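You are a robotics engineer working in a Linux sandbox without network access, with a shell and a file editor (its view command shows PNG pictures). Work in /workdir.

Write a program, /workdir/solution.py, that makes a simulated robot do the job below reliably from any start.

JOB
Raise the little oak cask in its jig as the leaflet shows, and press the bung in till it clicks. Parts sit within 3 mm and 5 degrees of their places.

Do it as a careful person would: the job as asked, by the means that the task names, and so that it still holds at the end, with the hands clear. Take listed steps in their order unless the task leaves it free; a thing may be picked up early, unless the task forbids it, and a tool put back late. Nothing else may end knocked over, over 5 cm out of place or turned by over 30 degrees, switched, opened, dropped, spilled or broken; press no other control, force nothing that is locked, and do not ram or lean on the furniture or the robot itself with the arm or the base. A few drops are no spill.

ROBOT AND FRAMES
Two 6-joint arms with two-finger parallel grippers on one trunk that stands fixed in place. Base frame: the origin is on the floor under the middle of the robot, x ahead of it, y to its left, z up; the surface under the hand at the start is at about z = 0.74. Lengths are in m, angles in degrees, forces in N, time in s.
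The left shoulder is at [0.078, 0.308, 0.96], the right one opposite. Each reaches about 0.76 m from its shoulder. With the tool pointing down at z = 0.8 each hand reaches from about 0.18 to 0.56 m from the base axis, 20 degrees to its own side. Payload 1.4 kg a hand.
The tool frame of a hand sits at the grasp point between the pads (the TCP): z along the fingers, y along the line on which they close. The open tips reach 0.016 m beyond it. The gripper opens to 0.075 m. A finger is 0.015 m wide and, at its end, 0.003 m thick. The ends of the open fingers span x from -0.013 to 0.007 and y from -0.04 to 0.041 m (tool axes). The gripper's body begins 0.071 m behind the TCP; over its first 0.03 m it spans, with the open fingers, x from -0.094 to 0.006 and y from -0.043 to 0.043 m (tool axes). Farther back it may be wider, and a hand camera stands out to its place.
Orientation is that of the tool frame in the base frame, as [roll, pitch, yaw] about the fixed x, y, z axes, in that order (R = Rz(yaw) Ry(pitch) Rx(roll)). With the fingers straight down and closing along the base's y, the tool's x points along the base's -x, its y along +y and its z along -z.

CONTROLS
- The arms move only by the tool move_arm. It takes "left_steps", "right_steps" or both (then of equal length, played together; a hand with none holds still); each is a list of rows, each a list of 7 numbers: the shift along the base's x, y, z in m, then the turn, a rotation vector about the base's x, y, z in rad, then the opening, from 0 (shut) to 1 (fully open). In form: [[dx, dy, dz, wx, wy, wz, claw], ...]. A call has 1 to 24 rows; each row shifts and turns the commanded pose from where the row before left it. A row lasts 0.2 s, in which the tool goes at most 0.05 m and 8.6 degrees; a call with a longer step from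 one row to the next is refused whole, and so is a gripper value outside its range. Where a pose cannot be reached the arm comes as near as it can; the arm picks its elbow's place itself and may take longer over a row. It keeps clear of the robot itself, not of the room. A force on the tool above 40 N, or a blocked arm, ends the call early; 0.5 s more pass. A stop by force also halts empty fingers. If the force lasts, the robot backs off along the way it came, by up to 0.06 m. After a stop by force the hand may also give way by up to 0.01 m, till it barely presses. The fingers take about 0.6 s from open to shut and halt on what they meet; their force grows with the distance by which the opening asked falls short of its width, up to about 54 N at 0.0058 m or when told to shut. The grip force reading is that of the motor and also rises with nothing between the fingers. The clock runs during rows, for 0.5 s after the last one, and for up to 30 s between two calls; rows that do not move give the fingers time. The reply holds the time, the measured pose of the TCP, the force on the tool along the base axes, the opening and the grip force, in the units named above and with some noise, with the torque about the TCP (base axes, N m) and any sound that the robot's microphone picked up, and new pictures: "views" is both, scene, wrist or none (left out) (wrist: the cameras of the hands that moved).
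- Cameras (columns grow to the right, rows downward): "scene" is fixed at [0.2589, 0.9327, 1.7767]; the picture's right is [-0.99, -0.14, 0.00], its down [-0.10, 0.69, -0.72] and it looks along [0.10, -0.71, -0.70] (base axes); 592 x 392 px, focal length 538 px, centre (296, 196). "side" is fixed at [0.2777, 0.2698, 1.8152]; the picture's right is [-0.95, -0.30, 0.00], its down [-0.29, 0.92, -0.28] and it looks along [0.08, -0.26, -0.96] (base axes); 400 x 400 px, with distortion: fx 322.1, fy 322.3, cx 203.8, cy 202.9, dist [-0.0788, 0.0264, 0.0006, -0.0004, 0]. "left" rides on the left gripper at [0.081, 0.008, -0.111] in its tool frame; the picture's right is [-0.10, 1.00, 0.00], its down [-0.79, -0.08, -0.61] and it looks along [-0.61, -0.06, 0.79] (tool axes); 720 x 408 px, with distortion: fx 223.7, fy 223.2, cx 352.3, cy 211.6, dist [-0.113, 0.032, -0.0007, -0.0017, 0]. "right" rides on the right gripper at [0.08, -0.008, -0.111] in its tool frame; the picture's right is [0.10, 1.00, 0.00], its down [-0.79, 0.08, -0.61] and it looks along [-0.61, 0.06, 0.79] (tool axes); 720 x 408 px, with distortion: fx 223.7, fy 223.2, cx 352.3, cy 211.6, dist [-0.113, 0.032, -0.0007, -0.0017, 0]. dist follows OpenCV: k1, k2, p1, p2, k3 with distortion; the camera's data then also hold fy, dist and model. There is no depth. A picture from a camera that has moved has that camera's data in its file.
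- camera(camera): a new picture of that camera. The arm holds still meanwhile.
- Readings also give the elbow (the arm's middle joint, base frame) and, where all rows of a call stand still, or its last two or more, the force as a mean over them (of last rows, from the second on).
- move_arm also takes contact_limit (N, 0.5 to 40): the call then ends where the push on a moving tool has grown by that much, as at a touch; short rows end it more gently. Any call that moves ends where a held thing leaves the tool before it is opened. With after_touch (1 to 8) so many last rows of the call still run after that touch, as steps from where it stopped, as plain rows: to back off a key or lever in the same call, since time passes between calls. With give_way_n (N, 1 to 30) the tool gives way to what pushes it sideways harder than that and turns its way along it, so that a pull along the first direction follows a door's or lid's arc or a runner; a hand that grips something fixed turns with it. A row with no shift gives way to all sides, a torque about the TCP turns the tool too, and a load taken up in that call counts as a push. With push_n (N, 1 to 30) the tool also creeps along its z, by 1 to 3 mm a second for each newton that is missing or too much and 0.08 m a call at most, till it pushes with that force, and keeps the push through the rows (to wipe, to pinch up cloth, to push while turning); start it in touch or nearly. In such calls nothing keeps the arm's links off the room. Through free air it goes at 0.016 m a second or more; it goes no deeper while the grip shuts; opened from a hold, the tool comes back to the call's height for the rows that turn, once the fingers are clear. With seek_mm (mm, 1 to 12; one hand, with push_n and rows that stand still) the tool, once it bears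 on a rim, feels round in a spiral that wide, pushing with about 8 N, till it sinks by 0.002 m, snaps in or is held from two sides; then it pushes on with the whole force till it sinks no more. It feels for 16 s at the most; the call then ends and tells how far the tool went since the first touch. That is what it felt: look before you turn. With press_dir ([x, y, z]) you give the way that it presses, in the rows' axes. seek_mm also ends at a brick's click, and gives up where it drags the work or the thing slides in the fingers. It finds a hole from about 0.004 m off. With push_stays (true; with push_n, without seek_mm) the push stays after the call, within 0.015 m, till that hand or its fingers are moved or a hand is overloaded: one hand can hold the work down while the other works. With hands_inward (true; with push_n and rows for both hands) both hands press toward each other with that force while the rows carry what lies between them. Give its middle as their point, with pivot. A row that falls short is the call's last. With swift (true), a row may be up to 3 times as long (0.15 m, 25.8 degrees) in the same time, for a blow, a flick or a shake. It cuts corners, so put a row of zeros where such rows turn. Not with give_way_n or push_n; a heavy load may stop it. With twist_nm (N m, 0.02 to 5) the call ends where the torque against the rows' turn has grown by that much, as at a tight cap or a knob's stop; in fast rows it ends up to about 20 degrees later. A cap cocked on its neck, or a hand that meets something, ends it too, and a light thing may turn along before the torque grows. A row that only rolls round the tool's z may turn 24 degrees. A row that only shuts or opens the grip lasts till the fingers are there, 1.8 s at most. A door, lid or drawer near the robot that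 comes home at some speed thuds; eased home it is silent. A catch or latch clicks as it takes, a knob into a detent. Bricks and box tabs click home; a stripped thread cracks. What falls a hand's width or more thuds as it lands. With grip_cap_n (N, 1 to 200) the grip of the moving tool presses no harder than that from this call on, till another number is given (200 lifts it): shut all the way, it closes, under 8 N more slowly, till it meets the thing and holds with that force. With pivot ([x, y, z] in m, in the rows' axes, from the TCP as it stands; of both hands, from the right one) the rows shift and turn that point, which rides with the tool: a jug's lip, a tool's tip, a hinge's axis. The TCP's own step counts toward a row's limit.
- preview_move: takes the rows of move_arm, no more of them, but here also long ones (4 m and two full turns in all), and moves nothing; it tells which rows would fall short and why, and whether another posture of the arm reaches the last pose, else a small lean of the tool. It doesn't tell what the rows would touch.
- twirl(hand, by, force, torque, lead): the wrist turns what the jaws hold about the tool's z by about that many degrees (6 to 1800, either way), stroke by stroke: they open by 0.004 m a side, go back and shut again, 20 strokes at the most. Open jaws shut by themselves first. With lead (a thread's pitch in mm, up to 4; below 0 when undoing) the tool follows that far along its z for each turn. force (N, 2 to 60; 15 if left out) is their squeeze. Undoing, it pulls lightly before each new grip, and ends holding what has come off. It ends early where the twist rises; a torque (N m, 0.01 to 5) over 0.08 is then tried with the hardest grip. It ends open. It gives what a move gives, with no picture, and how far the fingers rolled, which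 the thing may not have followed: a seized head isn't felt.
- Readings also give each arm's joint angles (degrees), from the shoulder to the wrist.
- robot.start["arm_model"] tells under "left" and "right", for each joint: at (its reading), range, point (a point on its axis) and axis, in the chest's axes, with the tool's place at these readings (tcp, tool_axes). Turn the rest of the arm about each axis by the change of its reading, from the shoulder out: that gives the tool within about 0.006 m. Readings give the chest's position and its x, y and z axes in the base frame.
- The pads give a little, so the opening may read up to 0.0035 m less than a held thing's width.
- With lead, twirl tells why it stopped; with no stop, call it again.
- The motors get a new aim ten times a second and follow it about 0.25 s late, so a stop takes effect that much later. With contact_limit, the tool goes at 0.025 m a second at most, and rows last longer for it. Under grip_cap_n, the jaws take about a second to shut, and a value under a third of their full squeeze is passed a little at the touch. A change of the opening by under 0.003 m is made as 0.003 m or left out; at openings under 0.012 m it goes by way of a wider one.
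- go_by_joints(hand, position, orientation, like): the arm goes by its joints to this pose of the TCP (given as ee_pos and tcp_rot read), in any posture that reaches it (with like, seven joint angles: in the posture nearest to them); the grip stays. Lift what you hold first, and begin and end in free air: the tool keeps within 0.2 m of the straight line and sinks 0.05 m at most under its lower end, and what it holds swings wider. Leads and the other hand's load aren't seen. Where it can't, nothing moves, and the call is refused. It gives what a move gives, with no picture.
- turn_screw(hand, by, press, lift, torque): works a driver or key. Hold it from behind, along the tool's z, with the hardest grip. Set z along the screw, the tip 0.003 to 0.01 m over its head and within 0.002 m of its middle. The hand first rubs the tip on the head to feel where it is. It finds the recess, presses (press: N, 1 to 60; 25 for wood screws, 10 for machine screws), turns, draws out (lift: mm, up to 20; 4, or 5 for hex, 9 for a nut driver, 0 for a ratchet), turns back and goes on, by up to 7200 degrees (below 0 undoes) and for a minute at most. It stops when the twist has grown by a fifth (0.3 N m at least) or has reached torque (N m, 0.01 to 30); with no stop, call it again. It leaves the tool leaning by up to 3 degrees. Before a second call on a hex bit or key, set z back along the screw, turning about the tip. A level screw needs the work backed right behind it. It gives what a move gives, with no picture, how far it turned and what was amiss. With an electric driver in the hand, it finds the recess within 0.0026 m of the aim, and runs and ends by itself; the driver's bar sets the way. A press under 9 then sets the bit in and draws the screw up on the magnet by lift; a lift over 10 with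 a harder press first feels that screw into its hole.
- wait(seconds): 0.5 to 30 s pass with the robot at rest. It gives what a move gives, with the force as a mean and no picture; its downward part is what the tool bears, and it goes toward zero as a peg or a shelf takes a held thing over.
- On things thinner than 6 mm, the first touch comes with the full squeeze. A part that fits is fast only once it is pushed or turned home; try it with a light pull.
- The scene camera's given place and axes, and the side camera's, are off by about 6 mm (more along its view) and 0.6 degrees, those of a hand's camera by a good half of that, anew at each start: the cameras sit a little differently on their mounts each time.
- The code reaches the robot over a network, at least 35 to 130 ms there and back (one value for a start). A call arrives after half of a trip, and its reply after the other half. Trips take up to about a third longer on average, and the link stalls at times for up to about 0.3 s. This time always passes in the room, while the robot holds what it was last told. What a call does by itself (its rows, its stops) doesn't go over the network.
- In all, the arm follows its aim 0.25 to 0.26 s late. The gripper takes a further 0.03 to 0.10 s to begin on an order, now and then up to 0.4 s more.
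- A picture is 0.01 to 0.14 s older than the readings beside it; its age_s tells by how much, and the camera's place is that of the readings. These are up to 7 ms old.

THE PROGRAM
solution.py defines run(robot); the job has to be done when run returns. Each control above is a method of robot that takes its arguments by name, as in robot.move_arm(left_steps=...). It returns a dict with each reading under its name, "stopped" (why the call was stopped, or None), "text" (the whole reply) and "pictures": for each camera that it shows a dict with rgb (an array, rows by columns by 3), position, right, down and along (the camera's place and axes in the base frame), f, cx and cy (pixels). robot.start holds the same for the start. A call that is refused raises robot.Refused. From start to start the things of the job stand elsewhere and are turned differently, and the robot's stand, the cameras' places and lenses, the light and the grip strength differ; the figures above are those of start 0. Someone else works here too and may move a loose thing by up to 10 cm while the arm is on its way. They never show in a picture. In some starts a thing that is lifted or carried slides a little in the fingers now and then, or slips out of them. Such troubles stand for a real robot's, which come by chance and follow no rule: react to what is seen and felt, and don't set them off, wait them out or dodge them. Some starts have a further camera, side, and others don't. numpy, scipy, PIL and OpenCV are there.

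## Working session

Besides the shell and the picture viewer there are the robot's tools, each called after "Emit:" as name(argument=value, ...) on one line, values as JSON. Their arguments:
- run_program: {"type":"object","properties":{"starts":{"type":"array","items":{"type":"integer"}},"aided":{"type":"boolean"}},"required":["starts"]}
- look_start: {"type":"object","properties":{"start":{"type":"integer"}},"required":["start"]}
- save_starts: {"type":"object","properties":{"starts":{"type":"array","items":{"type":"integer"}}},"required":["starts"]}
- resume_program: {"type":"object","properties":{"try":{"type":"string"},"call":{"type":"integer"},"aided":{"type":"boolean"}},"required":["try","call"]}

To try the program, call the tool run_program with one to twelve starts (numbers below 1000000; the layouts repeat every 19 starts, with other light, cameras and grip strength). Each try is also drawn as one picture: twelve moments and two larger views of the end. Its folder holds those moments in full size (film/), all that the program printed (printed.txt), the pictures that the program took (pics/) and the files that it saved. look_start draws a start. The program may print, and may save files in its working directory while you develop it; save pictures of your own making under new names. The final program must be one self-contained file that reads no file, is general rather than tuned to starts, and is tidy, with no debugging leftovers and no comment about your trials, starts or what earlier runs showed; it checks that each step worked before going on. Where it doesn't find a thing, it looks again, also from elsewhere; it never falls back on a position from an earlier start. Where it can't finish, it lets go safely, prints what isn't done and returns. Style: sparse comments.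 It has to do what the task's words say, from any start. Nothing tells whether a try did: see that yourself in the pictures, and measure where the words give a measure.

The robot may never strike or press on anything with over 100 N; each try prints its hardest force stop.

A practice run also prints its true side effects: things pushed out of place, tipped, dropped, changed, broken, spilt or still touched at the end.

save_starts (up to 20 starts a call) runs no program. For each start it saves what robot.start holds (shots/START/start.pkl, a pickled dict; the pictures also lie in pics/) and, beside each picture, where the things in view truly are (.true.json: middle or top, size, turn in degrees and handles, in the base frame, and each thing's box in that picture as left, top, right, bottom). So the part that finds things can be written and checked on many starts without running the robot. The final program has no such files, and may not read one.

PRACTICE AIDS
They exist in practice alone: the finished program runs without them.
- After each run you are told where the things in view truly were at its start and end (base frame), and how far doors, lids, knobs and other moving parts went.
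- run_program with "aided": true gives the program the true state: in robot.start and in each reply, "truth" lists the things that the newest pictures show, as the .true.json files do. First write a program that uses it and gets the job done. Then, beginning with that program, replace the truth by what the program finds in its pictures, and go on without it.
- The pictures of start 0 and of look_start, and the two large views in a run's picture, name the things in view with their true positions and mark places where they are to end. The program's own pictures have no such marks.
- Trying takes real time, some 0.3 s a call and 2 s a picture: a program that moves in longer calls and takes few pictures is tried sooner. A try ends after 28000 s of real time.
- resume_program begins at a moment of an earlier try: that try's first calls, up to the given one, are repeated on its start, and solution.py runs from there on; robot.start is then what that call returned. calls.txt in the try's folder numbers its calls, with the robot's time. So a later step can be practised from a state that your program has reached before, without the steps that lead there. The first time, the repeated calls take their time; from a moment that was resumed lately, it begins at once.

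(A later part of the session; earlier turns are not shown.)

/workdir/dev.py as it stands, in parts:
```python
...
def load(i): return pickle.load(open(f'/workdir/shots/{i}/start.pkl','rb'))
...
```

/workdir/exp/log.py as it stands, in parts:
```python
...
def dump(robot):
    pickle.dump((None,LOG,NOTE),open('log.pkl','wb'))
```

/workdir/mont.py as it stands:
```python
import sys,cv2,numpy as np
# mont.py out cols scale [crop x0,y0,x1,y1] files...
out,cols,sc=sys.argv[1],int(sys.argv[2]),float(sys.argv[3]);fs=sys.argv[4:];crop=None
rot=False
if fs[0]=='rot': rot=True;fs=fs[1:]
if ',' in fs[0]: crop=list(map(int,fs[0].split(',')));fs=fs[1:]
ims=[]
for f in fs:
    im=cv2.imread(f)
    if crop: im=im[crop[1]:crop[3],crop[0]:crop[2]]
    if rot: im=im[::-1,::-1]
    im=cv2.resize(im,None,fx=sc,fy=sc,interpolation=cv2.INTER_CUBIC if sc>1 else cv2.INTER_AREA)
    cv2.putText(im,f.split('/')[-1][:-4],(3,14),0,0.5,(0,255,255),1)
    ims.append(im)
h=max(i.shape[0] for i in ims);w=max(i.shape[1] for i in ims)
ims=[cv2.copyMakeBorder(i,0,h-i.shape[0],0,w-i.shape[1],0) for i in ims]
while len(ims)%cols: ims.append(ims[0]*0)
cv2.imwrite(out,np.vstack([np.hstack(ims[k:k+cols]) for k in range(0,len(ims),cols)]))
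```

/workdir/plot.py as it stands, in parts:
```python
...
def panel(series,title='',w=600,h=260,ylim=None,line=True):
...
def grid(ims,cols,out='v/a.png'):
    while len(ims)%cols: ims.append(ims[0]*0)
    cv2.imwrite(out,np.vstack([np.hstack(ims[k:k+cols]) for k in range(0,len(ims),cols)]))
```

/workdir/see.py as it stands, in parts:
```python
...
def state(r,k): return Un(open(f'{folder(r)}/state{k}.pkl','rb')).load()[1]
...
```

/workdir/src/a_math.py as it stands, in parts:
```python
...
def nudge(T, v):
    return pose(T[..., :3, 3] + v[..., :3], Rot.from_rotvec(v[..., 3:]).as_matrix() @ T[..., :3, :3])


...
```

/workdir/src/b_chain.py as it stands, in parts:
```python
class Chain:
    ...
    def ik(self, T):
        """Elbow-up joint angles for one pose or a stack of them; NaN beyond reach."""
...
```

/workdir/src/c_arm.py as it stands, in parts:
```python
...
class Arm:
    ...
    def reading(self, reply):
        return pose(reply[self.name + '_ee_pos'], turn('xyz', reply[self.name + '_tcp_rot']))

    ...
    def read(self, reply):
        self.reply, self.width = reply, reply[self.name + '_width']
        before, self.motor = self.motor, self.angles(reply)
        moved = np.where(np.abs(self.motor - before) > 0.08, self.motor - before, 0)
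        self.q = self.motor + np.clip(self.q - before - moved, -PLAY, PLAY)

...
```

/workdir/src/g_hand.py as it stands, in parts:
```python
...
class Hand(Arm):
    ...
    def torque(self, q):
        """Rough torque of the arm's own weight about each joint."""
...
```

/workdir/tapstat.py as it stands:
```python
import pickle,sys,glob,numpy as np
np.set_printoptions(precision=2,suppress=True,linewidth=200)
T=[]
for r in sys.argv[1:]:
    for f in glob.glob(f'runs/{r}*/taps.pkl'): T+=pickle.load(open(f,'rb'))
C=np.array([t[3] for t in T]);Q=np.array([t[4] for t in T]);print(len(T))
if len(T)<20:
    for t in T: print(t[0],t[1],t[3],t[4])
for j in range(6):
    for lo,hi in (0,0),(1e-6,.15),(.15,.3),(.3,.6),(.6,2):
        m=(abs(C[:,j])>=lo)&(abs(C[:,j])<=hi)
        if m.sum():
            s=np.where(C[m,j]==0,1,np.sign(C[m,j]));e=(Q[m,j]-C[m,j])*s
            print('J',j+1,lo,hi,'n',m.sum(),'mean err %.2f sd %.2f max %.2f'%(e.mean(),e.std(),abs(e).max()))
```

```bash
cd /workdir; for d in runs/009_* runs/01[4-9]*; do echo $d $(stat -c %y $d/solution.py | cut -c12-19) $(ls -t --time-style=full-iso -l $d/pics | sed -n '2p;$p' | awk '{print substr($7,1,8)}') $(stat -c %y $d/film.png | cut -c12-19) $(tail -1 $d/calls.txt) $(ls $d/pics/*.png | wc -l); done; nproc; python3 mont.py 2>&1 | tail -1; python3 - <<'E'
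import cv2,numpy as np
a=[cv2.imread(f'runs/019_start3/film/{n}.png') for n in ('01_94s','02_121s')]
print(a[0].shape)
cv2.imwrite('v/a.png',np.hstack(a))
E
```

```text
runs/009_start1 10:38:55 00:00:00 00:00:00 00:00:00 106 252.7 s move_arm 54
runs/009_start12 10:38:55 00:00:00 00:00:00 00:00:00 107 253.6 s move_arm 54
runs/009_start14 10:39:32 00:00:00 00:00:00 00:00:00 106 252.8 s move_arm 54
runs/009_start2 10:39:30 00:00:00 00:00:00 00:00:00 106 249.7 s move_arm 54
runs/009_start3 10:38:56 00:00:00 00:00:00 00:00:00 106 242.5 s move_arm 54
runs/009_start9 10:38:56 00:00:00 00:00:00 00:00:00 107 256.8 s move_arm 54
runs/014_start3 11:53:29 00:00:00 00:00:00 00:00:00 186 390.6 s move_arm 14
runs/015_start3 12:05:42 00:00:00 00:00:00 00:00:00 108 296.4 s move_arm 24
runs/016_start3 12:13:49 00:00:00 00:00:00 00:00:00 211 698.7 s move_arm 53
runs/017_start3 12:45:30 00:00:00 00:00:00 00:00:00 35 93.1 s move_arm 18
runs/018_start3 12:50:10 00:00:00 00:00:00 00:00:00 340 591.8 s move_arm 79
runs/019_start3 13:05:38 00:00:00 00:00:00 00:00:00 480 822.9 s move_arm 30
2
IndexError: list index out of range
(400, 640, 3)
```

View /workdir/v/a.png

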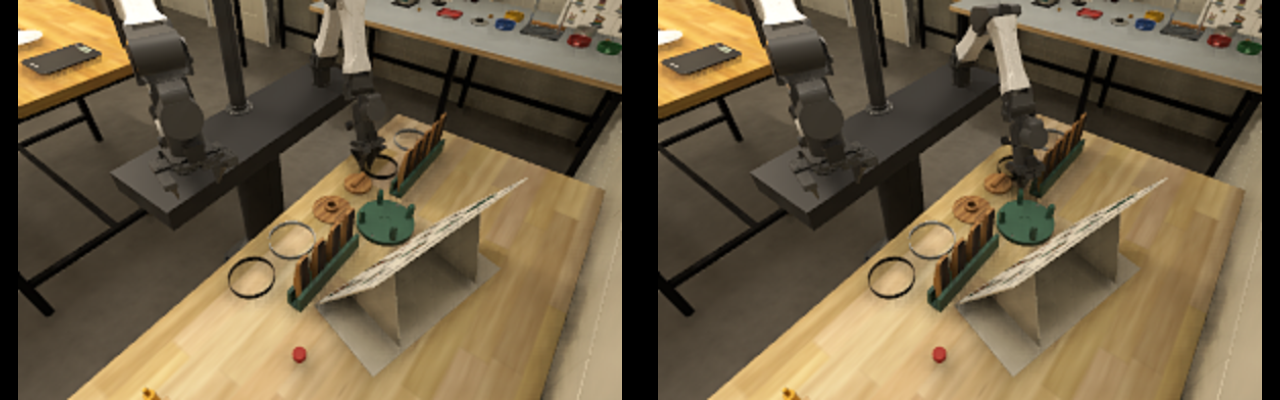

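```bash
cd /workdir; grep -n "hoop'" src_old1/*.py | grep -i -E "pinch|Hold" | cut -c1-200; grep -n -A4 "def pinch" src_old1/*.py runs/014*/solution.py runs/016*/solution.py | cut -c1-220; for r in 014 015 016; do grep -E "grip |held " runs/$r*/notes.txt | cut -c1-90; done
```

```text
src_old1/l_job.py:18:LOW = {'small hoop': pinch(53, 16, 12), 'large hoop': pinch(58, 14, 10.5),
src_old1/l_job.py:6:def pinch(radius, height, depth):
src_old1/l_job.py-7-    options = box((90, -90), range(10, 51, 5))
src_old1/l_job.py-8-    return Hold([grasp((radius * MM, 0, height * MM), side, lean, depth * MM) for side, lean in options],
src_old1/l_job.py-9-                0.1 * ((options[:, 1] - 25) / 20) ** 2, 22, 1, 54)
src_old1/l_job.py-10-
--
runs/014_start3/solution.py:1214:def pinch(radius, height, depth):
runs/014_start3/solution.py-1215-    options = box((90, -90), range(10, 51, 5))
runs/014_start3/solution.py-1216-    return Hold([grasp((radius * MM, 0, height * MM), side, lean, depth * MM) for side, lean in options],
runs/014_start3/solution.py-1217-                0.1 * ((options[:, 1] - 25) / 20) ** 2, 22, 1, 54)
runs/014_start3/solution.py-1218-
--
runs/016_start3/solution.py:1214:def pinch(radius, height, depth):
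runs/016_start3/solution.py-1215-    options = box((90, -90), range(10, 51, 5))
runs/016_start3/solution.py-1216-    return Hold([grasp((radius * MM, 0, height * MM), side, lean, depth * MM) for side, lean in options],
runs/016_start3/solution.py-1217-                0.1 * ((options[:, 1] - 25) / 20) ** 2, 22, 1, 54)
runs/016_start3/solution.py-1218-
149 grip stave [-0.5 -0.   0.1  0.   0.1 -0. ] 0.0087
151 held stave 0.8594 87 0.0087 [ -1.1   4.1 143.5 101.3 102.1 -42.4]
155 held stave 0.9064 155 0.0084 [ -1.1   3.6 145.5 104.6 104.3 -36.2]
37 grip bottom [-0.7 -0.   0.3  0.   0.  -0. ] 0.063
39 held bottom 0.6696 240 0.063 [  5.    0.   40.8 175.3  -0.1 -38.3]
41 held bottom 0.7384 224 0.063 [  5.    0.2  40.8 175.5  -1.5 -38.4]
61 grip head [-0.9  0.   0.2 -0.  -0.1 -0. ] 0.0393
63 held head 0.8944 295 0.0393 [   0.1   -4.8   34.7 -113.1  112.7   25.9]
65 held head 0.8662 292 0.0393 [   0.1   -4.9   34.8 -113.   112.7   26.1]
93 grip bung [ 0.3  0.   0.4 -0.   0.1  0. ] 0.0264
95 held bung 0.9764 68 0.0264 [   0.2   -4.8   37.3 -114.2  114.1   23.7]
98 held bung 0.9735 64 0.0264 [   0.2   -5.2   37.4 -114.3  113.7   24.2]
37 grip bottom [-0.7 -0.   0.4  0.  -0.   0. ] 0.063
39 held bottom 0.6883 234 0.063 [  5.    0.2  41.  175.6   0.3 -38.1]
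41 held bottom 0.7163 228 0.063 [  5.1   0.1  41.1 175.8  -1.8 -38.2]
64 grip head [ 0.3  0.  -0.2  0.   0.   0. ] 0.0393
66 held head 0.8954 306 0.0393 [   0.    -3.5   34.8 -112.6  113.2   26. ]
68 held head 0.8742 302 0.0393 [   0.1   -3.4   34.7 -112.2  113.3   26.5]
91 grip bung [-0.6  0.   0.7 -0.   0.1 -0. ] 0.0264
93 held bung 0.978 65 0.0264 [   0.2   -5.8   37.1 -113.9  114.6   23.8]
96 held bung 0.9642 68 0.0264 [   0.2   -6.3   37.4 -113.7  114.9   24. ]
118 grip small hoop [ 1.3 -0.   0.3 -0.   0.2  0. ] 0.0012
120 held small hoop 0.8613 347 0.0012 [  53.5   -2.8   22.4 -114.9  112.5   25.6]
122 held small hoop 0.7763 366 0.0012 [  53.6   -2.7   22.  -115.1  112.7   26.2]
155 grip large hoop [ 0.4  0.  -0.7 -0.   0.5  0. ] 0.0006
157 held large hoop 0.9082 381 0.0006 [  58.5   -2.8   20.8 -113.8  113.5   26.6]
159 held large hoop 0.9464 380 0.0006 [  58.1   -2.4   20.5 -114.   113.5   26.4]
194 grip stave [-0.5 -0.   0.3 -0.  -0.8  0. ] 0.0084
196 held stave 0.8964 139 0.0084 [  -0.6   -3.1  144.5 -108.9  106.    32.9]
198 held stave 0.8897 140 0.0084 [  -0.8   -2.7  145.  -109.4  105.9   32.4]
```

Emit:
run_program(starts=[1,2,3,5,7,9], aided=true)

```text
start 1: the program ran to its end; ended at 132 s after 64 calls; force stops 0; side effects: none; picture: runs/020_start1/film.png
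truly, at the start (base frame, m): small hoop middle [0.401, 0.142, 0.748], turned -89.0 degrees; large hoop middle [0.409, -0.262, 0.747], turned -91.0 degrees; large hoop middle [0.391, 0.283, 0.747], turned -88.0 degrees; small hoop middle [0.412, -0.411, 0.748], turned -88.0 degrees; cask bottom middle [0.419, 0.017, 0.757], turned -98.0 degrees; oak stave middle [0.508, 0.092, 0.818], turned -90.0 degrees; oak stave middle [0.508, 0.148, 0.818], turned -90.0 degrees; oak stave middle [0.508, 0.204, 0.818], turned -90.0 degrees; oak stave middle [0.508, 0.26, 0.818], turned -90.0 degrees; oak stave middle [0.508, 0.316, 0.818], turned -90.0 degrees; oak stave middle [0.508, -0.192, 0.818], turned -90.0 degrees; oak stave middle [0.508, -0.248, 0.818], turned -90.0 degrees; oak stave middle [0.508, -0.304, 0.818], turned -90.0 degrees; oak stave middle [0.508, -0.36, 0.818], turned -90.0 degrees; cask head middle [0.377, -0.11, 0.754], turned -78.0 degrees; bung middle [0.509, -0.461, 0.754], turned -101.0 degrees
truly, at the end (base frame, m): small hoop middle [0.541, -0.051, 0.764], turned -130.0 degrees; large hoop middle [0.409, -0.262, 0.747], turned -91.0 degrees; large hoop middle [0.391, 0.283, 0.747], turned -88.0 degrees; small hoop middle [0.412, -0.411, 0.748], turned -88.0 degrees; cask bottom middle [0.419, 0.017, 0.757], turned -98.0 degrees; oak stave middle [0.508, 0.092, 0.818], turned -90.0 degrees; oak stave middle [0.508, 0.148, 0.818], turned -90.0 degrees; oak stave middle [0.508, 0.204, 0.818], turned -90.0 degrees; oak stave middle [0.508, 0.26, 0.818], turned -90.0 degrees; oak stave middle [0.508, 0.316, 0.818], turned -90.0 degrees; oak stave middle [0.508, -0.192, 0.818], turned -90.0 degrees; oak stave middle [0.508, -0.248, 0.818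], turned -90.0 degrees; oak stave middle [0.508, -0.304, 0.818], turned -90.0 degrees; oak stave middle [0.508, -0.36, 0.818], turned -90.0 degrees; cask head middle [0.377, -0.11, 0.754], turned -78.0 degrees; bung middle [0.509, -0.461, 0.754], turned -101.0 degrees
1 Failed('the foot hoop does not lie in its place')

start 2: the program ran to its end; ended at 1253 s after 713 calls; force stops 0; side effects: none; picture: runs/020_start2/film.png
truly, at the start (base frame, m): small hoop middle [0.39, 0.142, 0.748], turned -85.0 degrees; large hoop middle [0.413, -0.252, 0.747], turned -96.0 degrees; large hoop middle [0.384, 0.313, 0.747], turned -79.0 degrees; small hoop middle [0.378, -0.415, 0.748], turned -97.0 degrees; cask bottom middle [0.378, 0.025, 0.757], turned -89.0 degrees; oak stave middle [0.508, 0.092, 0.818], turned -90.0 degrees; oak stave middle [0.508, 0.148, 0.818], turned -90.0 degrees; oak stave middle [0.508, 0.204, 0.818], turned -90.0 degrees; oak stave middle [0.508, 0.26, 0.818], turned -90.0 degrees; oak stave middle [0.508, 0.316, 0.818], turned -90.0 degrees; oak stave middle [0.508, -0.192, 0.818], turned -90.0 degrees; oak stave middle [0.508, -0.248, 0.818], turned -90.0 degrees; oak stave middle [0.508, -0.304, 0.818], turned -90.0 degrees; oak stave middle [0.508, -0.36, 0.818], turned -90.0 degrees; cask head middle [0.399, -0.112, 0.754], turned -85.0 degrees; bung middle [0.487, -0.412, 0.754], turned -103.0 degrees
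truly, at the end (base frame, m): small hoop middle [0.541, -0.05, 0.764], turned -124.0 degrees; large hoop middle [0.413, -0.252, 0.747], turned -96.0 degrees; large hoop middle [0.541, -0.05, 0.799], turned -135.0 degrees; small hoop middle [0.378, -0.415, 0.748], turned -97.0 degrees; cask bottom middle [0.542, -0.05, 0.769], turned -89.0 degrees; oak stave middle [0.567, -0.005, 0.826], turned 150.0 degrees; oak stave middle [0.491, -0.048, 0.826], turned -91.0 degrees; oak stave middle [0.534, -0.1, 0.826], turned -9.0 degrees; oak stave middle [0.503, -0.083, 0.826], turned -49.0 degrees; oak stave middle [0.589, -0.031, 0.826], turned 111.0 degrees; oak stave middle [0.533, 0.001, 0.826], turned -171.0 degrees; oak stave middle [0.503, -0.015, 0.826], turned -131.0 degrees; oak stave middle [0.59, -0.066, 0.826], turned 72.0 degrees; oak stave middle [0.569, -0.093, 0.826], turned 32.0 degrees; cask head middle [0.399, -0.112, 0.754], turned -85.0 degrees; bung middle [0.487, -0.412, 0.754], turned -103.0 degrees

start 3: the program ran to its end; ended at 1126 s after 638 calls; force stops 0; side effects: none; picture: runs/020_start3/film.png
truly, at the start (base frame, m): small hoop middle [0.41, 0.145, 0.748], turned -92.0 degrees; large hoop middle [0.382, -0.25, 0.747], turned -89.0 degrees; large hoop middle [0.421, 0.335, 0.747], turned -93.0 degrees; small hoop middle [0.382, -0.393, 0.748], turned -103.0 degrees; cask bottom middle [0.402, 0.03, 0.757], turned -89.0 degrees; oak stave middle [0.508, 0.092, 0.818], turned -90.0 degrees; oak stave middle [0.508, 0.148, 0.818], turned -90.0 degrees; oak stave middle [0.508, 0.204, 0.818], turned -90.0 degrees; oak stave middle [0.508, 0.26, 0.818], turned -90.0 degrees; oak stave middle [0.508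, 0.316, 0.818], turned -90.0 degrees; oak stave middle [0.508, -0.192, 0.818], turned -90.0 degrees; oak stave middle [0.508, -0.248, 0.818], turned -90.0 degrees; oak stave middle [0.508, -0.304, 0.818], turned -90.0 degrees; oak stave middle [0.508, -0.36, 0.818], turned -90.0 degrees; cask head middle [0.401, -0.101, 0.754], turned -94.0 degrees; bung middle [0.591, -0.471, 0.754], turned -57.0 degrees
truly, at the end (base frame, m): small hoop middle [0.541, -0.05, 0.764], turned -133.0 degrees; large hoop middle [0.382, -0.25, 0.747], turned -89.0 degrees; large hoop middle [0.541, -0.05, 0.799], turned -161.0 degrees; small hoop middle [0.382, -0.393, 0.748], turned -103.0 degrees; oak stave middle [0.568, -0.006, 0.826], turned 149.0 degrees; oak stave middle [0.491, -0.048, 0.826], turned -89.0 degrees; oak stave middle [0.533, -0.1, 0.826], turned -10.0 degrees; oak stave middle [0.501, -0.083, 0.826], turned -50.0 degrees; oak stave middle [0.59, -0.033, 0.826], turned 109.0 degrees; oak stave middle [0.504, -0.016, 0.826], turned -130.0 degrees; oak stave middle [0.534, 0.0, 0.826], turned -171.0 degrees; oak stave middle [0.568, -0.094, 0.826], turned 30.0 degrees; oak stave middle [0.59, -0.067, 0.826], turned 70.0 degrees; cask head middle [0.401, -0.101, 0.754], turned -94.0 degrees; bung middle [0.591, -0.471, 0.754], turned -57.0 degrees; cask leaflet middle [0.69, -0.184, 0.873], turned -106.0 degrees

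start 5: the program ran to its end; ended at 352 s after 178 calls; force stops 0; side effects: none; picture: runs/020_start5/film.png
truly, at the start (base frame, m): small hoop middle [0.415, 0.14, 0.748], turned -97.0 degrees; large hoop middle [0.408, -0.242, 0.747], turned -90.0 degrees; large hoop middle [0.381, 0.295, 0.747], turned -98.0 degrees; small hoop middle [0.376, -0.389, 0.748], turned -92.0 degrees; cask bottom middle [0.393, 0.021, 0.757], turned -87.0 degrees; oak stave middle [0.508, 0.092, 0.818], turned -90.0 degrees; oak stave middle [0.508, 0.148, 0.818], turned -90.0 degrees; oak stave middle [0.508, 0.204, 0.818], turned -90.0 degrees; oak stave middle [0.508, 0.26, 0.818], turned -90.0 degrees; oak stave middle [0.508, 0.316, 0.818], turned -90.0 degrees; oak stave middle [0.508, -0.192, 0.818], turned -90.0 degrees; oak stave middle [0.508, -0.248, 0.818], turned -90.0 degrees; oak stave middle [0.508, -0.304, 0.818], turned -90.0 degrees; oak stave middle [0.508, -0.36, 0.818], turned -90.0 degrees; cask head middle [0.369, -0.108, 0.754], turned -90.0 degrees; bung middle [0.481, -0.413, 0.754], turned -107.0 degrees
truly, at the end (base frame, m): small hoop middle [0.541, -0.049, 0.764], turned -139.0 degrees; large hoop middle [0.408, -0.242, 0.747], turned -90.0 degrees; large hoop middle [0.541, -0.051, 0.799], turned -158.0 degrees; small hoop middle [0.376, -0.389, 0.748], turned -92.0 degrees; cask bottom middle [0.541, -0.05, 0.769], turned -87.0 degrees; oak stave middle [0.508, 0.092, 0.818], turned -90.0 degrees; oak stave middle [0.508, 0.148, 0.818], turned -90.0 degrees; oak stave middle [0.508, 0.204, 0.818], turned -90.0 degrees; oak stave middle [0.508, 0.26, 0.818], turned -90.0 degrees; oak stave middle [0.508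, 0.316, 0.818], turned -90.0 degrees; oak stave middle [0.508, -0.192, 0.818], turned -90.0 degrees; oak stave middle [0.508, -0.248, 0.818], turned -90.0 degrees; oak stave middle [0.508, -0.304, 0.818], turned -90.0 degrees; oak stave middle [0.508, -0.36, 0.818], turned -90.0 degrees; cask head middle [0.369, -0.108, 0.754], turned -90.0 degrees; bung middle [0.481, -0.413, 0.754], turned -107.0 degrees
4 Failed('too many setbacks')

start 7: the program ran to its end; ended at 354 s after 184 calls; force stops 0; side effects: none; picture: runs/020_start7/film.png
truly, at the start (base frame, m): small hoop middle [0.416, 0.178, 0.748], turned -89.0 degrees; large hoop middle [0.373, -0.261, 0.747], turned -90.0 degrees; large hoop middle [0.395, 0.323, 0.747], turned -90.0 degrees; small hoop middle [0.385, -0.417, 0.748], turned -70.0 degrees; cask bottom middle [0.437, 0.06, 0.757], turned -94.0 degrees; oak stave middle [0.508, 0.092, 0.818], turned -90.0 degrees; oak stave middle [0.508, 0.148, 0.818], turned -90.0 degrees; oak stave middle [0.508, 0.204, 0.818], turned -90.0 degrees; oak stave middle [0.508, 0.26, 0.818], turned -90.0 degrees; oak stave middle [0.508, 0.316, 0.818], turned -90.0 degrees; oak stave middle [0.508, -0.192, 0.818], turned -90.0 degrees; oak stave middle [0.508, -0.248, 0.818], turned -90.0 degrees; oak stave middle [0.508, -0.304, 0.818], turned -90.0 degrees; oak stave middle [0.508, -0.36, 0.818], turned -90.0 degrees; cask head middle [0.424, -0.12, 0.754], turned -90.0 degrees; bung middle [0.523, -0.454, 0.754], turned -72.0 degrees
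truly, at the end (base frame, m): small hoop middle [0.542, -0.05, 0.764], turned -133.0 degrees; large hoop middle [0.373, -0.261, 0.747], turned -90.0 degrees; large hoop middle [0.541, -0.051, 0.799], turned -139.0 degrees; small hoop middle [0.385, -0.417, 0.748], turned -70.0 degrees; cask bottom middle [0.541, -0.05, 0.769], turned -90.0 degrees; oak stave middle [0.508, 0.092, 0.818], turned -90.0 degrees; oak stave middle [0.508, 0.148, 0.818], turned -90.0 degrees; oak stave middle [0.508, 0.204, 0.818], turned -90.0 degrees; oak stave middle [0.508, 0.26, 0.818], turned -90.0 degrees; oak stave middle [0.508, 0.316, 0.818], turned -90.0 degrees; oak stave middle [0.508, -0.192, 0.818], turned -90.0 degrees; oak stave middle [0.508, -0.248, 0.818], turned -90.0 degrees; oak stave middle [0.508, -0.304, 0.818], turned -90.0 degrees; oak stave middle [0.508, -0.36, 0.818], turned -90.0 degrees; cask head middle [0.424, -0.12, 0.754], turned -90.0 degrees; bung middle [0.523, -0.454, 0.754], turned -72.0 degrees
4 Failed('too many setbacks')

start 9: the program ran to its end; ended at 342 s after 191 calls; force stops 1, the hardest at 40 N; side effects: none; picture: runs/020_start9/film.png
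truly, at the start (base frame, m): small hoop middle [0.423, 0.141, 0.748], turned -84.0 degrees; large hoop middle [0.41, -0.257, 0.747], turned -89.0 degrees; large hoop middle [0.403, 0.316, 0.747], turned -108.0 degrees; small hoop middle [0.378, -0.44, 0.748], turned -85.0 degrees; cask bottom middle [0.373, 0.02, 0.757], turned -89.0 degrees; oak stave middle [0.508, 0.092, 0.818], turned -90.0 degrees; oak stave middle [0.508, 0.148, 0.818], turned -90.0 degrees; oak stave middle [0.508, 0.204, 0.818], turned -90.0 degrees; oak stave middle [0.508, 0.26, 0.818], turned -90.0 degrees; oak stave middle [0.508, 0.316, 0.818], turned -90.0 degrees; oak stave middle [0.508, -0.192, 0.818], turned -90.0 degrees; oak stave middle [0.508, -0.248, 0.818], turned -90.0 degrees; oak stave middle [0.508, -0.304, 0.818], turned -90.0 degrees; oak stave middle [0.508, -0.36, 0.818], turned -90.0 degrees; cask head middle [0.424, -0.121, 0.754], turned -90.0 degrees; bung middle [0.49, -0.464, 0.754], turned -100.0 degrees
truly, at the end (base frame, m): small hoop middle [0.541, -0.049, 0.764], turned -132.0 degrees; large hoop middle [0.41, -0.257, 0.747], turned -89.0 degrees; large hoop middle [0.54, -0.049, 0.799], turned -165.0 degrees; small hoop middle [0.378, -0.44, 0.748], turned -85.0 degrees; cask bottom middle [0.54, -0.05, 0.769], turned -89.0 degrees; oak stave middle [0.508, 0.092, 0.818], turned -90.0 degrees; oak stave middle [0.508, 0.148, 0.818], turned -90.0 degrees; oak stave middle [0.508, 0.204, 0.818], turned -90.0 degrees; oak stave middle [0.508, 0.26, 0.818], turned -90.0 degrees; oak stave middle [0.508, 0.316, 0.818], turned -90.0 degrees; oak stave middle [0.508, -0.192, 0.818], turned -90.0 degrees; oak stave middle [0.508, -0.248, 0.818], turned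 -90.0 degrees; oak stave middle [0.508, -0.304, 0.818], turned -90.0 degrees; oak stave middle [0.508, -0.36, 0.818], turned -90.0 degrees; cask head middle [0.368, -0.101, 0.754], turned -92.0 degrees; bung middle [0.49, -0.464, 0.754], turned -100.0 degrees
4 Failed('no way to take a part to its place')
```

```bash
cd /workdir; export OMP_NUM_THREADS=1; sed -n '2p;8p;15p' mon.txt; for s in 1 5 7 9; do echo == $s; grep -v -E "^[0-9]+ (held|way|grip)" runs/020_start$s/notes.txt | cut -c1-170| tail -$([ $s = 1 ] && echo 8 || echo 22); done; python3 tapstat.py 020
```

```text
== 1
15 plan 0.05678 left small hoop [0.4 0.1 0.7] lean 30 [   0.    0.    0.   -0.   -0. -120.]
30 regained small hoop 0.6388 0.8059 [-1.   1.1  1.8 -0.1 -1.7  0. ]
35 stair 48 [ 1.1 -1.  -1.8 -0.3 -0.   0.1] 0.8349
37 regained small hoop 0.4439 0.6534 [ 0.8 -0.9 -1.9  0.6  2.5  0.3]
47 stair 16 [-1.  -1.4 -0.8 -2.4 -0.8  0.6] 0.5882
60 stair 3 [ 0.6  0.2 -0.6 -2.1 -1.   0. ] 0.5921
64 laid 0.3876 [ 0.6 -0.1  0.7 -1.3  0.3  0.1]
64 FAIL Failed('the foot hoop does not lie in its place') [('attempt', 1439), ('lay', 1390)]
== 5
74 stair 3 [-0.4 -1.  -0.9 -1.   0.5 -0.2] 0.7933
78 laid 0.6514 [-0.3 -1.4  0.1  0.1  0.  -0.2]
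78 STEP 2 ('bottom',) 35
78 plan 0.1028 left bottom [0.4 0.  0.7] lean 40 [0. 0. 0. 0. 0. 0.]
97 stair 14 [-0.3  1.1 -0.3  0.3  0.   0.4] 0.9325
105 stair 3 [-0.   0.4  1.   0.3  0.1  0.3] 0.9555
109 laid 0.9493 [-0.5 -0.  -0.3 -0.3 -0.   1.6]
109 STEP 3 ('waist hoop',) 44
109 plan 0.1057 left large hoop [0.4 0.3 0.7] lean 30 [   0.    0.    0.   -0.   -0. -100.]
148 stair 15 [-0.2 -0.9  0.5 -0.4  0.1 -0.2] 0.9575
165 stair 3 [ 0.9 -0.7 -0.9 -0.8 -0.3 -0.9] 0.9517
169 laid 0.95 [ 0.7 -0.8  0.9 -0.1  0.1 -0.7]
169 STEP 4 (20,) 58
169 plan 4.68 left stave [0.5 0.3 0.7] lean 38 [ 0.   0.   0.   0.  -0.6  0. ]
172 setback a pose was out of reach
172 plan 4.289 left stave [0.5 0.3 0.7] lean 41 [ 0.   0.   0.   0.  -0.6  0. ]
174 setback a pose was out of reach
174 plan 4.224 left stave [0.5 0.3 0.7] lean 41 [ 0.   0.   0.   0.  -0.6  0. ]
176 setback a pose was out of reach
176 plan 4.234 left stave [0.5 0.3 0.7] lean 41 [ 0.   0.   0.   0.  -0.6  0. ]
178 setback a pose was out of reach
178 FAIL Failed('too many setbacks') [('attempt', 1443)]
== 7
63 STEP 2 ('bottom',) 28
63 plan 0.08728 left bottom [0.4 0.1 0.7] lean 40 [  0.   0.   0.   0.   0. 180.]
88 stair 14 [-1.6  1.9  2.9  0.7  1.  -0.6] 0.9267
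104 stair 3 [ 1.  -0.8 -1.7  0.8  1.  -0.3] 0.9462
108 laid 0.9665 [ 0.6 -0.5 -0.4  0.2  0.1 -0.6]
108 STEP 3 ('waist hoop',) 37
108 plan 0.1062 left large hoop [0.4 0.3 0.7] lean 30 [   0.    0.    0.   -0.   -0. -100.]
113 setback it has been moved
113 plan 0.1061 left large hoop [0.4 0.2 0.7] lean 30 [   0.    0.    0.   -0.   -0. -110.]
154 stair 15 [-0.5 -0.7 -1.5 -0.3 -0.1  0.1] 0.9245
171 stair 3 [ 1.1 -0.5  0.3 -0.7 -0.5 -0.5] 0.934
175 laid 0.958 [ 0.9 -0.7  1.   0.1  0.  -1.1]
175 STEP 4 (20,) 52
175 plan 4.076 left stave [0.5 0.3 0.7] lean 41 [ 0.   0.   0.   0.  -0.6  0. ]
178 setback a pose was out of reach
178 plan 4 left stave [0.5 0.3 0.7] lean 41 [ 0.   0.   0.   0.  -0.6  0. ]
180 setback a pose was out of reach
180 plan 3.938 left stave [0.5 0.3 0.7] lean 41 [ 0.   0.   0.   0.  -1.2  0. ]
182 setback a pose was out of reach
182 plan 3.915 left stave [0.5 0.3 0.7] lean 41 [ 0.   0.   0.   0.  -1.2  0. ]
184 setback a pose was out of reach
184 FAIL Failed('too many setbacks') [('attempt', 1443)]
== 9
0 STEP 0 () 1
14 STEP 1 ('foot hoop',) 19
14 plan 0.1198 left small hoop [0.4 0.1 0.7] lean 35 [   0.    0.    0.   -0.   -0. -120.]
25 setback stopped in row 3 (left hand): the force on the tool passed its limit at 40 N (the readings are from after the stop); the commanded pose is now the measured one
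25 plan 0.1152 left small hoop [0.4 0.1 0.7] lean 35 [   0.    0.    0.   -0.   -0. -110.]
49 stair 48 [ 1.1 -0.7 -1.3 -0.6  0.   0.2] 0.9318
51 regained small hoop 0.11 0.8157 [ 1.4  0.1 -2.2 -0.2  7.9  0.4]
65 stair 16 [ 0.  -0.4  0.2 -4.1 -2.4 -1.1] 0.9018
82 stair 3 [-0.7 -0.5 -0.8 -1.6 -0.5 -0.8] 0.8145
86 laid 0.6668 [-0.4 -1.7 -0.   0.2 -0.2 -1. ]
86 STEP 2 ('bottom',) 32
86 plan 0.1578 left bottom [0.4 0.  0.7] lean 40 [  0.   0.   0.   0.   0. 180.]
104 stair 14 [ 0.1  1.   2.   0.1 -0.2  0.1] 0.9103
113 stair 3 [-0.2 -0.4 -0.7 -0.4 -0.2  0.6] 0.9365
117 laid 0.9412 [ 1.2  0.4 -0.5 -0.1 -0.4  1.1]
117 STEP 3 ('waist hoop',) 39
117 plan 0.1255 left large hoop [0.4 0.3 0.7] lean 35 [   0.    0.    0.   -0.   -0. -100.]
170 stair 15 [ 0.2 -1.9 -1.6 -1.   0.3  0.4] 0.9391
187 stair 3 [ 1.1 -2.5 -1.7 -1.5 -0.3  0.4] 0.9634
191 laid 0.9329 [ 1.  -2.5  0.7 -0.1 -0.3  0.9]
191 STEP 4 (20,) 57
191 FAIL Failed('no way to take a part to its place') [('attempt', 1439), ('stand', 1419), ('fetch', 1354)]
841
J 1 0 0 n 794 mean err -0.00 sd 0.03 max 0.19
J 1 1e-06 0.15 n 9 mean err 0.02 sd 0.09 max 0.24
J 1 0.15 0.3 n 16 mean err -0.05 sd 0.12 max 0.29
J 1 0.3 0.6 n 22 mean err -0.10 sd 0.13 max 0.33
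J 2 0 0 n 302 mean err 0.00 sd 0.03 max 0.13
J 2 1e-06 0.15 n 46 mean err -0.06 sd 0.09 max 0.33
J 2 0.15 0.3 n 201 mean err -0.08 sd 0.23 max 1.05
J 2 0.3 0.6 n 177 mean err 0.05 sd 0.45 max 2.15
J 2 0.6 2 n 115 mean err 0.44 sd 0.46 max 1.30
J 3 0 0 n 790 mean err 0.06 sd 0.27 max 2.27
J 3 1e-06 0.15 n 2 mean err 0.56 sd 0.27 max 0.83
J 3 0.15 0.3 n 4 mean err -0.28 sd 0.30 max 0.74
J 3 0.3 0.6 n 20 mean err -0.03 sd 0.34 max 0.75
J 3 0.6 2 n 25 mean err 0.24 sd 0.46 max 1.29
J 4 0 0 n 404 mean err 0.01 sd 0.14 max 1.14
J 4 1e-06 0.15 n 35 mean err -0.02 sd 0.18 max 0.74
J 4 0.15 0.3 n 137 mean err -0.07 sd 0.23 max 1.10
J 4 0.3 0.6 n 180 mean err -0.02 sd 0.34 max 2.07
J 4 0.6 2 n 85 mean err 0.06 sd 0.35 max 0.96
J 5 0 0 n 338 mean err -0.00 sd 0.03 max 0.11
J 5 1e-06 0.15 n 200 mean err -0.03 sd 0.08 max 0.24
J 5 0.15 0.3 n 179 mean err -0.08 sd 0.14 max 0.31
J 5 0.3 0.6 n 92 mean err -0.10 sd 0.20 max 0.49
J 5 0.6 2 n 32 mean err -0.05 sd 0.21 max 0.67
J 6 0 0 n 335 mean err 0.00 sd 0.02 max 0.08
J 6 1e-06 0.15 n 151 mean err -0.02 sd 0.08 max 0.33
J 6 0.15 0.3 n 145 mean err -0.02 sd 0.12 max 0.30
J 6 0.3 0.6 n 133 mean err 0.07 sd 0.13 max 0.37
J 6 0.6 2 n 77 mean err 0.12 sd 0.14 max 0.46
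```

```bash
cd /workdir; for s in 2 3; do echo == $s; grep -E "^[0-9]+ (STEP|plan|stood|laid|setback|dropped|stair 21|stair 6|floor)" runs/020_start$s/notes.txt | sed 's/  */ /g' | cut -c1-110 | grep -v STEP; done
```

```text
== 2
14 plan 0.05594 left small hoop [0.4 0.1 0.7] lean 30 [ 0. 0. 0. -0. -0. -120.]
69 laid 0.6454 [ 0.9 -0.6 0.5 0.2 -0. -0.8]
69 plan 0.0777 left bottom [0.4 0. 0.7] lean 35 [ 0. 0. 0. 0. 0. 180.]
121 laid 0.9553 [ 1.1 0.3 -0.5 0.3 0.1 0.6]
121 plan 0.1057 left large hoop [0.4 0.3 0.7] lean 30 [ 0. 0. 0. -0. -0. -100.]
147 setback the grip has missed
150 dropped large hoop [376.9 316.9 740.4] [377.1 316.4 740.3]
152 plan 0.1057 left large hoop [0.4 0.3 0.7] lean 30 [ 0. 0. 0. -0. -0. -100.]
197 laid 0.9688 [ 0.3 -0.4 0.9 0. -0. -0.3]
197 plan 3.002 left stave [0.5 0.3 0.7] lean 41 [ 0. 0. 0. 0. -1.2 0. ]
231 stair 21 [ 0.1 0.7 0.1 -1.2 -0.4 -0.4] 0.9141
240 stair 6 [ 0.8 0.2 0.7 -0.8 0.1 0.2] 0.9241
240 floor [-0.8 -0.1] [-0.8 -0.9 -0.2] [-0.9 -0.1 -4. ] [ 0.8 1.1 37.1]
244 stood 20 0.7995 [-0. 0. -0. -3.7 0.3 -0.8]
244 plan 1.577 right stave [0.5 0.1 0.7] lean 53 [ 0. 0. 0. 0. -1.5 0. ]
291 stair 21 [ 0.4 1.8 0.3 0.6 -1.5 0.6] 0.9186
309 stair 6 [ 0.2 0.9 -0.7 0.6 -0.9 1.5] 0.9496
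309 floor [-0.1 -0.3] [-0.6 0.2 -0.1] [-0.6 -0.2 -3.9] [ 0.2 1.1 37.1]
313 stood 60 0.9437 [-0.3 0.4 0.5 -0.9 1.4 -2. ]
313 plan 1.218 right stave [ 0.5 -0.3 0.7] lean 38 [ 0. 0. 0. 0. -1.2 0. ]
356 stair 21 [ 0.5 -1.4 -1.8 0. -1.2 -0.4] 0.9023
371 stair 6 [ 0.8 -1. 0. 0.1 -0.8 -0.8] 0.8546
371 floor [-0.6 0.1] [ 0.4 -0.2 -0.3] [-2. 0.6 -2. ] [ 1.1 -1.6 37.1]
375 stood 340 0.8472 [ 0.1 -1.1 -0.3 0.6 1.6 0. ]
375 plan 0.9542 right stave [ 0.5 -0.4 0.7] lean 29 [ 0. 0. 0. 0. -1.5 0. ]
386 setback stopped in row 7 (right hand): the held thing left the tool; the commanded pose is now the measure
389 dropped stave [ 509.9 -354.6 771.4] [ 510.1 -354.1 747.7]
391 plan 0.9776 right stave [ 0.5 -0.4 0.7] lean 29 [ 0. 0. 0. 0. -1.5 0. ]
412 stair 21 [-0. 0.2 -0.5 0.2 -0.5 -0.9] 0.7998
420 stair 6 [ 0.1 -0.1 -0.2 -0.3 -0.4 -0.9] 0.8419
420 floor [-0.5 0.3] [-0.2 -1. 0.9] [-1.6 1.6 -2.2] [ 0.3 -1.6 37.4]
424 stood 300 0.8984 [0. 0.5 0.2 0. 1.4 0.8]
424 plan 0.9595 left stave [0.5 0.2 0.7] lean 47 [ 0. 0. 0. 0. -1.2 0. ]
472 stair 21 [ 0.4 0.4 -1.1 1. -1.3 -2.1] 0.9766
488 stair 6 [-0.6 0.8 -1.5 1.1 -0.8 -0.9] 0.9521
488 floor [0.3 0.5] [-0.2 -0.4 1.2] [-0.9 0.4 -3.1] [-0.1 -0.3 36.9]
492 stood 260 0.9584 [ 0.3 2.5 0. 0.6 -0.1 -1. ]
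492 plan 0.6347 right stave [ 0.5 -0.2 0.7] lean 32 [ 0. 0. 0. 0. -1.5 0. ]
532 stair 21 [ 0.1 -0.2 0.4 -1.3 -0.5 0.3] 0.9217
545 stair 6 [-0.2 0.2 0.5 -0.6 -0.3 0.2] 0.9273
545 floor [-0.4 -0.5] [-0.7 -0.4 0.9] [ 0.8 -0.7 -4.7] [-0.3 0.1 36.8]
549 stood 100 0.9161 [-0.8 -0.2 0.4 -1.5 1.5 3.3]
549 plan 0.583 left stave [0.5 0.3 0.7] lean 35 [ 0. 0. 0. 0. -1.2 0. ]
593 stair 21 [-0.6 -0.7 -1. 1.6 0.4 0.3] 0.9279
604 stair 6 [-0.5 -0.3 -0.3 1.1 0.3 -0.1] 0.9194
604 floor [-0.2 0.7] [ 0.1 -0.2 0.7] [ 1.1 -0.1 -5. ] [-0.7 0.6 36.7]
608 stood 220 0.9635 [-0.7 1. 0.5 1.2 0. 1.1]
608 plan 0.3082 right stave [ 0.5 -0.2 0.7] lean 26 [ 0. 0. 0. 0. -1.2 0. ]
632 stair 21 [-0. 0.1 -0.4 0. 0.1 0.7] 0.7934
645 stair 6 [ 0.5 -0.7 2.1 0.6 -0.3 0.2] 0.8763
645 floor [-0.4 -0.7] [ 0. -0.3 0.7] [ 0.9 -0.3 -4.9] [-0.7 -0.6 36.7]
649 stood 140 0.8963 [ 0.4 -1. -0.2 -0.6 -0.2 0.4]
649 plan 0.1976 left stave [0.5 0.2 0.7] lean 41 [ 0. 0. 0. 0. -1.5 0. ]
694 stair 21 [-0.7 0.2 -0.4 0.7 1.7 0.9] 0.8436
709 stair 6 [ 0. -0.2 1.8 -0. 0.3 1.1] 0.8227
709 floor [-0.3 0.9] [-0.2 -0. 0.6] [ 1.1 -0.3 -4.9] [-1. 0.2 35.8]
713 stood 180 0.8886 [-1.8 2.7 6.4 4.2 0.7 5.6]
== 3
21 plan 0.05603 left small hoop [0.4 0.1 0.7] lean 30 [ 0. 0. 0. -0. -0. -120.]
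82 laid 0.6415 [ 0. -1.3 -0.2 0.3 -0.7 -0.6]
82 plan 0.06985 left bottom [0.4 0. 0.7] lean 35 [ 0. 0. 0. 0. 0. 180.]
113 laid 0.97 [ 0.7 0.1 -0.1 0.2 -0.1 0.3]
113 plan 0.1058 left large hoop [0.4 0.3 0.7] lean 30 [ 0. 0. 0. -0. -0. -90.]
174 laid 0.945 [-0.3 -1. 0.8 -0. -0. -0.1]
174 plan 2.79 left stave [0.5 0.3 0.7] lean 44 [ 0. 0. 0. 0. -1.2 0. ]
211 stair 21 [-1. -0.5 -0.8 -1. -0.1 -0.6] 0.8615
219 stair 6 [-0.3 -0.4 0.4 -0.2 0.7 -0.3] 0.8362
219 floor [-0.1 -0.1] [-0.6 1.2 -0.4] [-0.6 0.1 -3.8] [ 0.8 1.8 37.1]
223 stood 20 0.8755 [-0.6 -1.3 0.2 -1.6 0.4 -1.1]
223 plan 1.588 right stave [0.5 0.1 0.7] lean 53 [ 0. 0. 0. 0. -1.5 0. ]
269 stair 21 [-1.9 1.3 0.3 0.1 -1.4 -1.3] 0.8504
281 stair 6 [-0.8 -0.3 -0.4 -0.1 0. 1.3] 0.8816
281 floor [ 0.4 -0.3] [ 0.3 0.9 -0.3] [-0.6 -0.3 -3.9] [ 0.5 0.8 36.6]
285 stood 60 0.9342 [-0. -1.1 -0.3 0.5 0.1 -0.4]
285 plan 1.177 right stave [ 0.5 -0.4 0.7] lean 38 [ 0. 0. 0. 0. -1.2 0. ]
326 stair 21 [-1.2 -0.7 -2. 0.8 -0.8 -0.3] 0.8817
338 stair 6 [-0.1 -0.2 1.6 0.6 -0.9 -0.3] 0.8935
338 floor [-0. 0.1] [-0.1 0.2 -0.1] [-0.5 -0.7 -4. ] [ 1.1 -1.1 36.9]
342 stood 340 0.8898 [ 0. -0.5 -0.3 0.5 1.6 0.4]
342 plan 0.8958 right stave [ 0.5 -0.3 0.7] lean 29 [ 0. 0. 0. 0. -1.2 0. ]
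368 stair 21 [-0.3 0.4 -0.6 0.2 -0.7 -1.1] 0.8835
383 stair 6 [ 0.3 0.4 0.2 -0.2 -0.8 -0.6] 0.8484
383 floor [-0.4 0.3] [-0.3 0.6 0. ] [-0.6 0.1 -4. ] [ 0.3 -1.1 37.2]
387 stood 300 0.8932 [ 0.1 -0.2 0.2 0.9 0.1 -1.1]
387 plan 0.8342 left stave [0.5 0.2 0.7] lean 47 [ 0. 0. 0. 0. -1.5 0. ]
431 stair 21 [-0.2 -0.6 -1.3 0.7 -0.8 -1. ] 0.9182
443 stair 6 [ 0.3 -0.9 -2.6 0.3 -0.4 -0.9] 0.9541
443 floor [-1. 0.5] [-0.4 0.5 0.2] [ 2.7 1.5 -4.3] [-0.1 -0.4 36.9]
447 stood 260 0.8232 [-0.8 -0.5 0.2 -0.3 1.9 0.2]
447 plan 0.6105 right stave [ 0.5 -0.2 0.7] lean 32 [ 0. 0. 0. 0. -1.2 0. ]
485 stair 21 [-0.8 0. -0.2 0.2 0.2 0.7] 0.9465
497 stair 6 [ 0.2 0. -1.4 0.7 -0. 0.4] 0.9014
497 floor [-0.3 -0.5] [-0.8 0.9 0. ] [ 2. -1.8 -6.6] [-0.2 0.2 36.7]
501 stood 100 0.8959 [-0.2 0.7 -0.8 -0.5 0. 1.5]
501 plan 0.4709 left stave [0.5 0.3 0.7] lean 35 [ 0. 0. 0. 0. -1.2 0. ]
531 stair 21 [ 0.1 -0.6 -0.5 0.7 0.4 -0.6] 0.909
538 stair 6 [ 0.5 -1.3 -1.2 -0. 0. -0.3] 0.9224
538 floor [-0.5 0.7] [0.4 0.5 0. ] [ 1.8 -1.1 -6.3] [-1. 0.8 36.8]
542 stood 220 0.938 [-0.3 -1.3 -1.2 -1.4 0.1 -1.7]
542 plan 0.2406 right stave [ 0.5 -0.2 0.7] lean 32 [ 0. 0. 0. 0. -1.5 0. ]
569 stair 21 [-0.2 -0.1 -0.2 -0.1 -0.6 1.3] 0.9046
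585 stair 6 [-0.4 -0.1 0.3 0.6 -0.4 0.9] 0.8534
585 floor [ 0.1 -0.7] [-0.4 0.7 -0.1] [ 1.1 0.1 -5.1] [-0.5 0.1 36.1]
589 stood 140 0.9186 [ 0.1 -1. -0.1 -0.7 1.1 0.5]
589 plan 0.1971 left stave [0.5 0.1 0.7] lean 41 [ 0. 0. 0. 0. -1.5 0. ]
625 stair 21 [0.1 0.3 1.1 0.1 1.1 0.4] 0.904
634 stair 6 [-0.2 0.4 2.7 -0.2 0.4 0.5] 0.8728
634 floor [-0.4 0.9] [-0.3 0.8 -0.2] [ 1.5 -0.3 -5. ] [-0.6 0.5 35.6]
638 stood 180 0.9326 [ 0.4 0.9 -1. 0.4 0.1 2. ]
```

```bash
cd /workdir; export OMP_NUM_THREADS=1; cat mon.txt | head -3; cat > dyn.py <<'E'
# dataset of calls in joint space: python3 dyn.py runs...
from see import *
def dataset(r):
    s=int(r.split('start')[1]);st=load(s%19) if s<19 else None
    S,L,N=pickle.load(open(f'runs/{r}/log.pkl','rb'));job=state(r,0);out=[]
    for h in job.left,job.right:
        for i,(k,rep) in enumerate(L):
            rows=k.get(h.name+'_steps')
            if rows is None: continue
            a0=h.chain.ik(nudge(h.aim,-h.bias));aims=[]
            for row in rows: h.aim=nudge(h.aim,np.array(row[:6]));aims.append(h.chain.ik(nudge(h.aim,-h.bias)))
            m0=h.motor;h.read(rep)
            if rep['stopped']: h.aim=h.reading(rep)
            out.append(dict(run=r,n=i+1,hand=h.name,a0=a0,aims=np.array(aims),m0=m0,m1=h.motor,tau=h.torque(h.motor),stopped=rep['stopped'],F=np.array(rep[h.name+'_ft_force']),w=h.width))
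    return out
if __name__=='__main__':
    D=[]
    for f in sys.argv[1:]:
        for r in glob.glob(f'runs/{f}*'): D+=dataset(r[5:])
    pickle.dump(D,open('dyn.pkl','wb'));print(len(D))
E
python3 dyn.py 020; cat > d2.py <<'E'
import pickle,numpy as np,matplotlib;matplotlib.use('Agg');import matplotlib.pyplot as plt
E
python3 -c "import matplotlib" ; cat plot.py
```

```text
bash: line 283: setsid: command not found
1968
import numpy as np,cv2
COL=[(200,0,0),(0,0,220),(0,150,0),(0,140,200),(160,0,160),(90,90,90)]
def panel(series,title='',w=600,h=260,ylim=None,line=True):
    im=np.full((h,w,3),255,np.uint8)
    xs=np.concatenate([np.asarray(s[0],float) for s in series]);ys=np.concatenate([np.asarray(s[1],float) for s in series])
    x0,x1=xs.min(),xs.max()+1e-9;y0,y1=ylim or (ys.min(),ys.max()+1e-9)
    f=lambda x,y:(int(45+(x-x0)/(x1-x0)*(w-55)),int(h-20-(np.clip(y,y0,y1)-y0)/(y1-y0)*(h-35)))
    for y in np.linspace(y0,y1,5): cv2.line(im,f(x0,y),f(x1,y),(225,225,225));cv2.putText(im,f'{y:.3g}',(0,f(x0,y)[1]+4),0,.38,(0,0,0))
    for x in np.linspace(x0,x1,6): cv2.line(im,f(x,y0),f(x,y1),(225,225,225));cv2.putText(im,f'{x:.3g}',(f(x,y0)[0]-14,h-5),0,.38,(0,0,0))
    for k,s in enumerate(series):
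        P=[f(x,y) for x,y in zip(s[0],s[1])]
        if line:
            for a,b in zip(P,P[1:]): cv2.line(im,a,b,COL[k%6],1,16)
        for a in P: cv2.circle(im,a,2,COL[k%6],-1)
    cv2.putText(im,title,(50,12),0,.45,(0,0,0));return im
def grid(ims,cols,out='v/a.png'):
    while len(ims)%cols: ims.append(ims[0]*0)
    cv2.imwrite(out,np.vstack([np.hstack(ims[k:k+cols]) for k in range(0,len(ims),cols)]))Traceback (most recent call last):
  File "<string>", line 1, in <module>
    import matplotlib
ModuleNotFoundError: No module named 'matplotlib'
```

```bash
cd /workdir; export OMP_NUM_THREADS=1; cat > d2.py <<'E'
import pickle,numpy as np
from plot import *
D=pickle.load(open('dyn.pkl','rb'));ims=[]
for j in range(6):
    # long moves: lag vs travel
    P=[[],[]]
    for d in D:
        A=d['aims']
        if len(A)>=6 and not d['stopped'] and abs(A[-1]-A[-3]).max()<1e-6:
            tr=d['m1'][j]-d['m0'][j];P[int(d['hand']=='left')].append((np.sign(tr)*np.sqrt(abs(tr)),A[-1,j]-d['m1'][j]))
    ims.append(panel([np.clip(np.array(p).T,-4,4) for p in P],f'J{j+1} lag vs sqrt travel',w=520,h=230,line=False,ylim=(-2.4,2.4)))
    P=[[],[]]
    for d in D:
        A=d['aims']
        if len(A)>=6 and not d['stopped'] and abs(A[-1]-A[-3]).max()<1e-6:
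            tr=d['m1'][j]-d['m0'][j]
            if abs(tr)>1: P[int(tr>0)].append((d['tau'][j] if 0<j<5 else d['m1'][j],A[-1,j]-d['m1'][j]))
    ims.append(panel([np.array(p).T for p in P],f'J{j+1} lag vs tau',w=520,h=230,line=False,ylim=(-2.4,2.4)))
    P=[[],[]]
    for d in D:
        A=d['aims']
        if len(A)==4 and not d['stopped'] and abs(A[-1]-A[-3]).max()<1e-6:
            P[int(d['hand']=='left')].append((A[0,j]-d['m0'][j],d['m1'][j]-d['m0'][j]))
    ims.append(panel([np.array(p).T for p in P],f'J{j+1} tap move vs kick',w=520,h=230,line=False,ylim=(-2,2)))
grid(ims,3)
E
python3 d2.py
```

```text
(no output)
```

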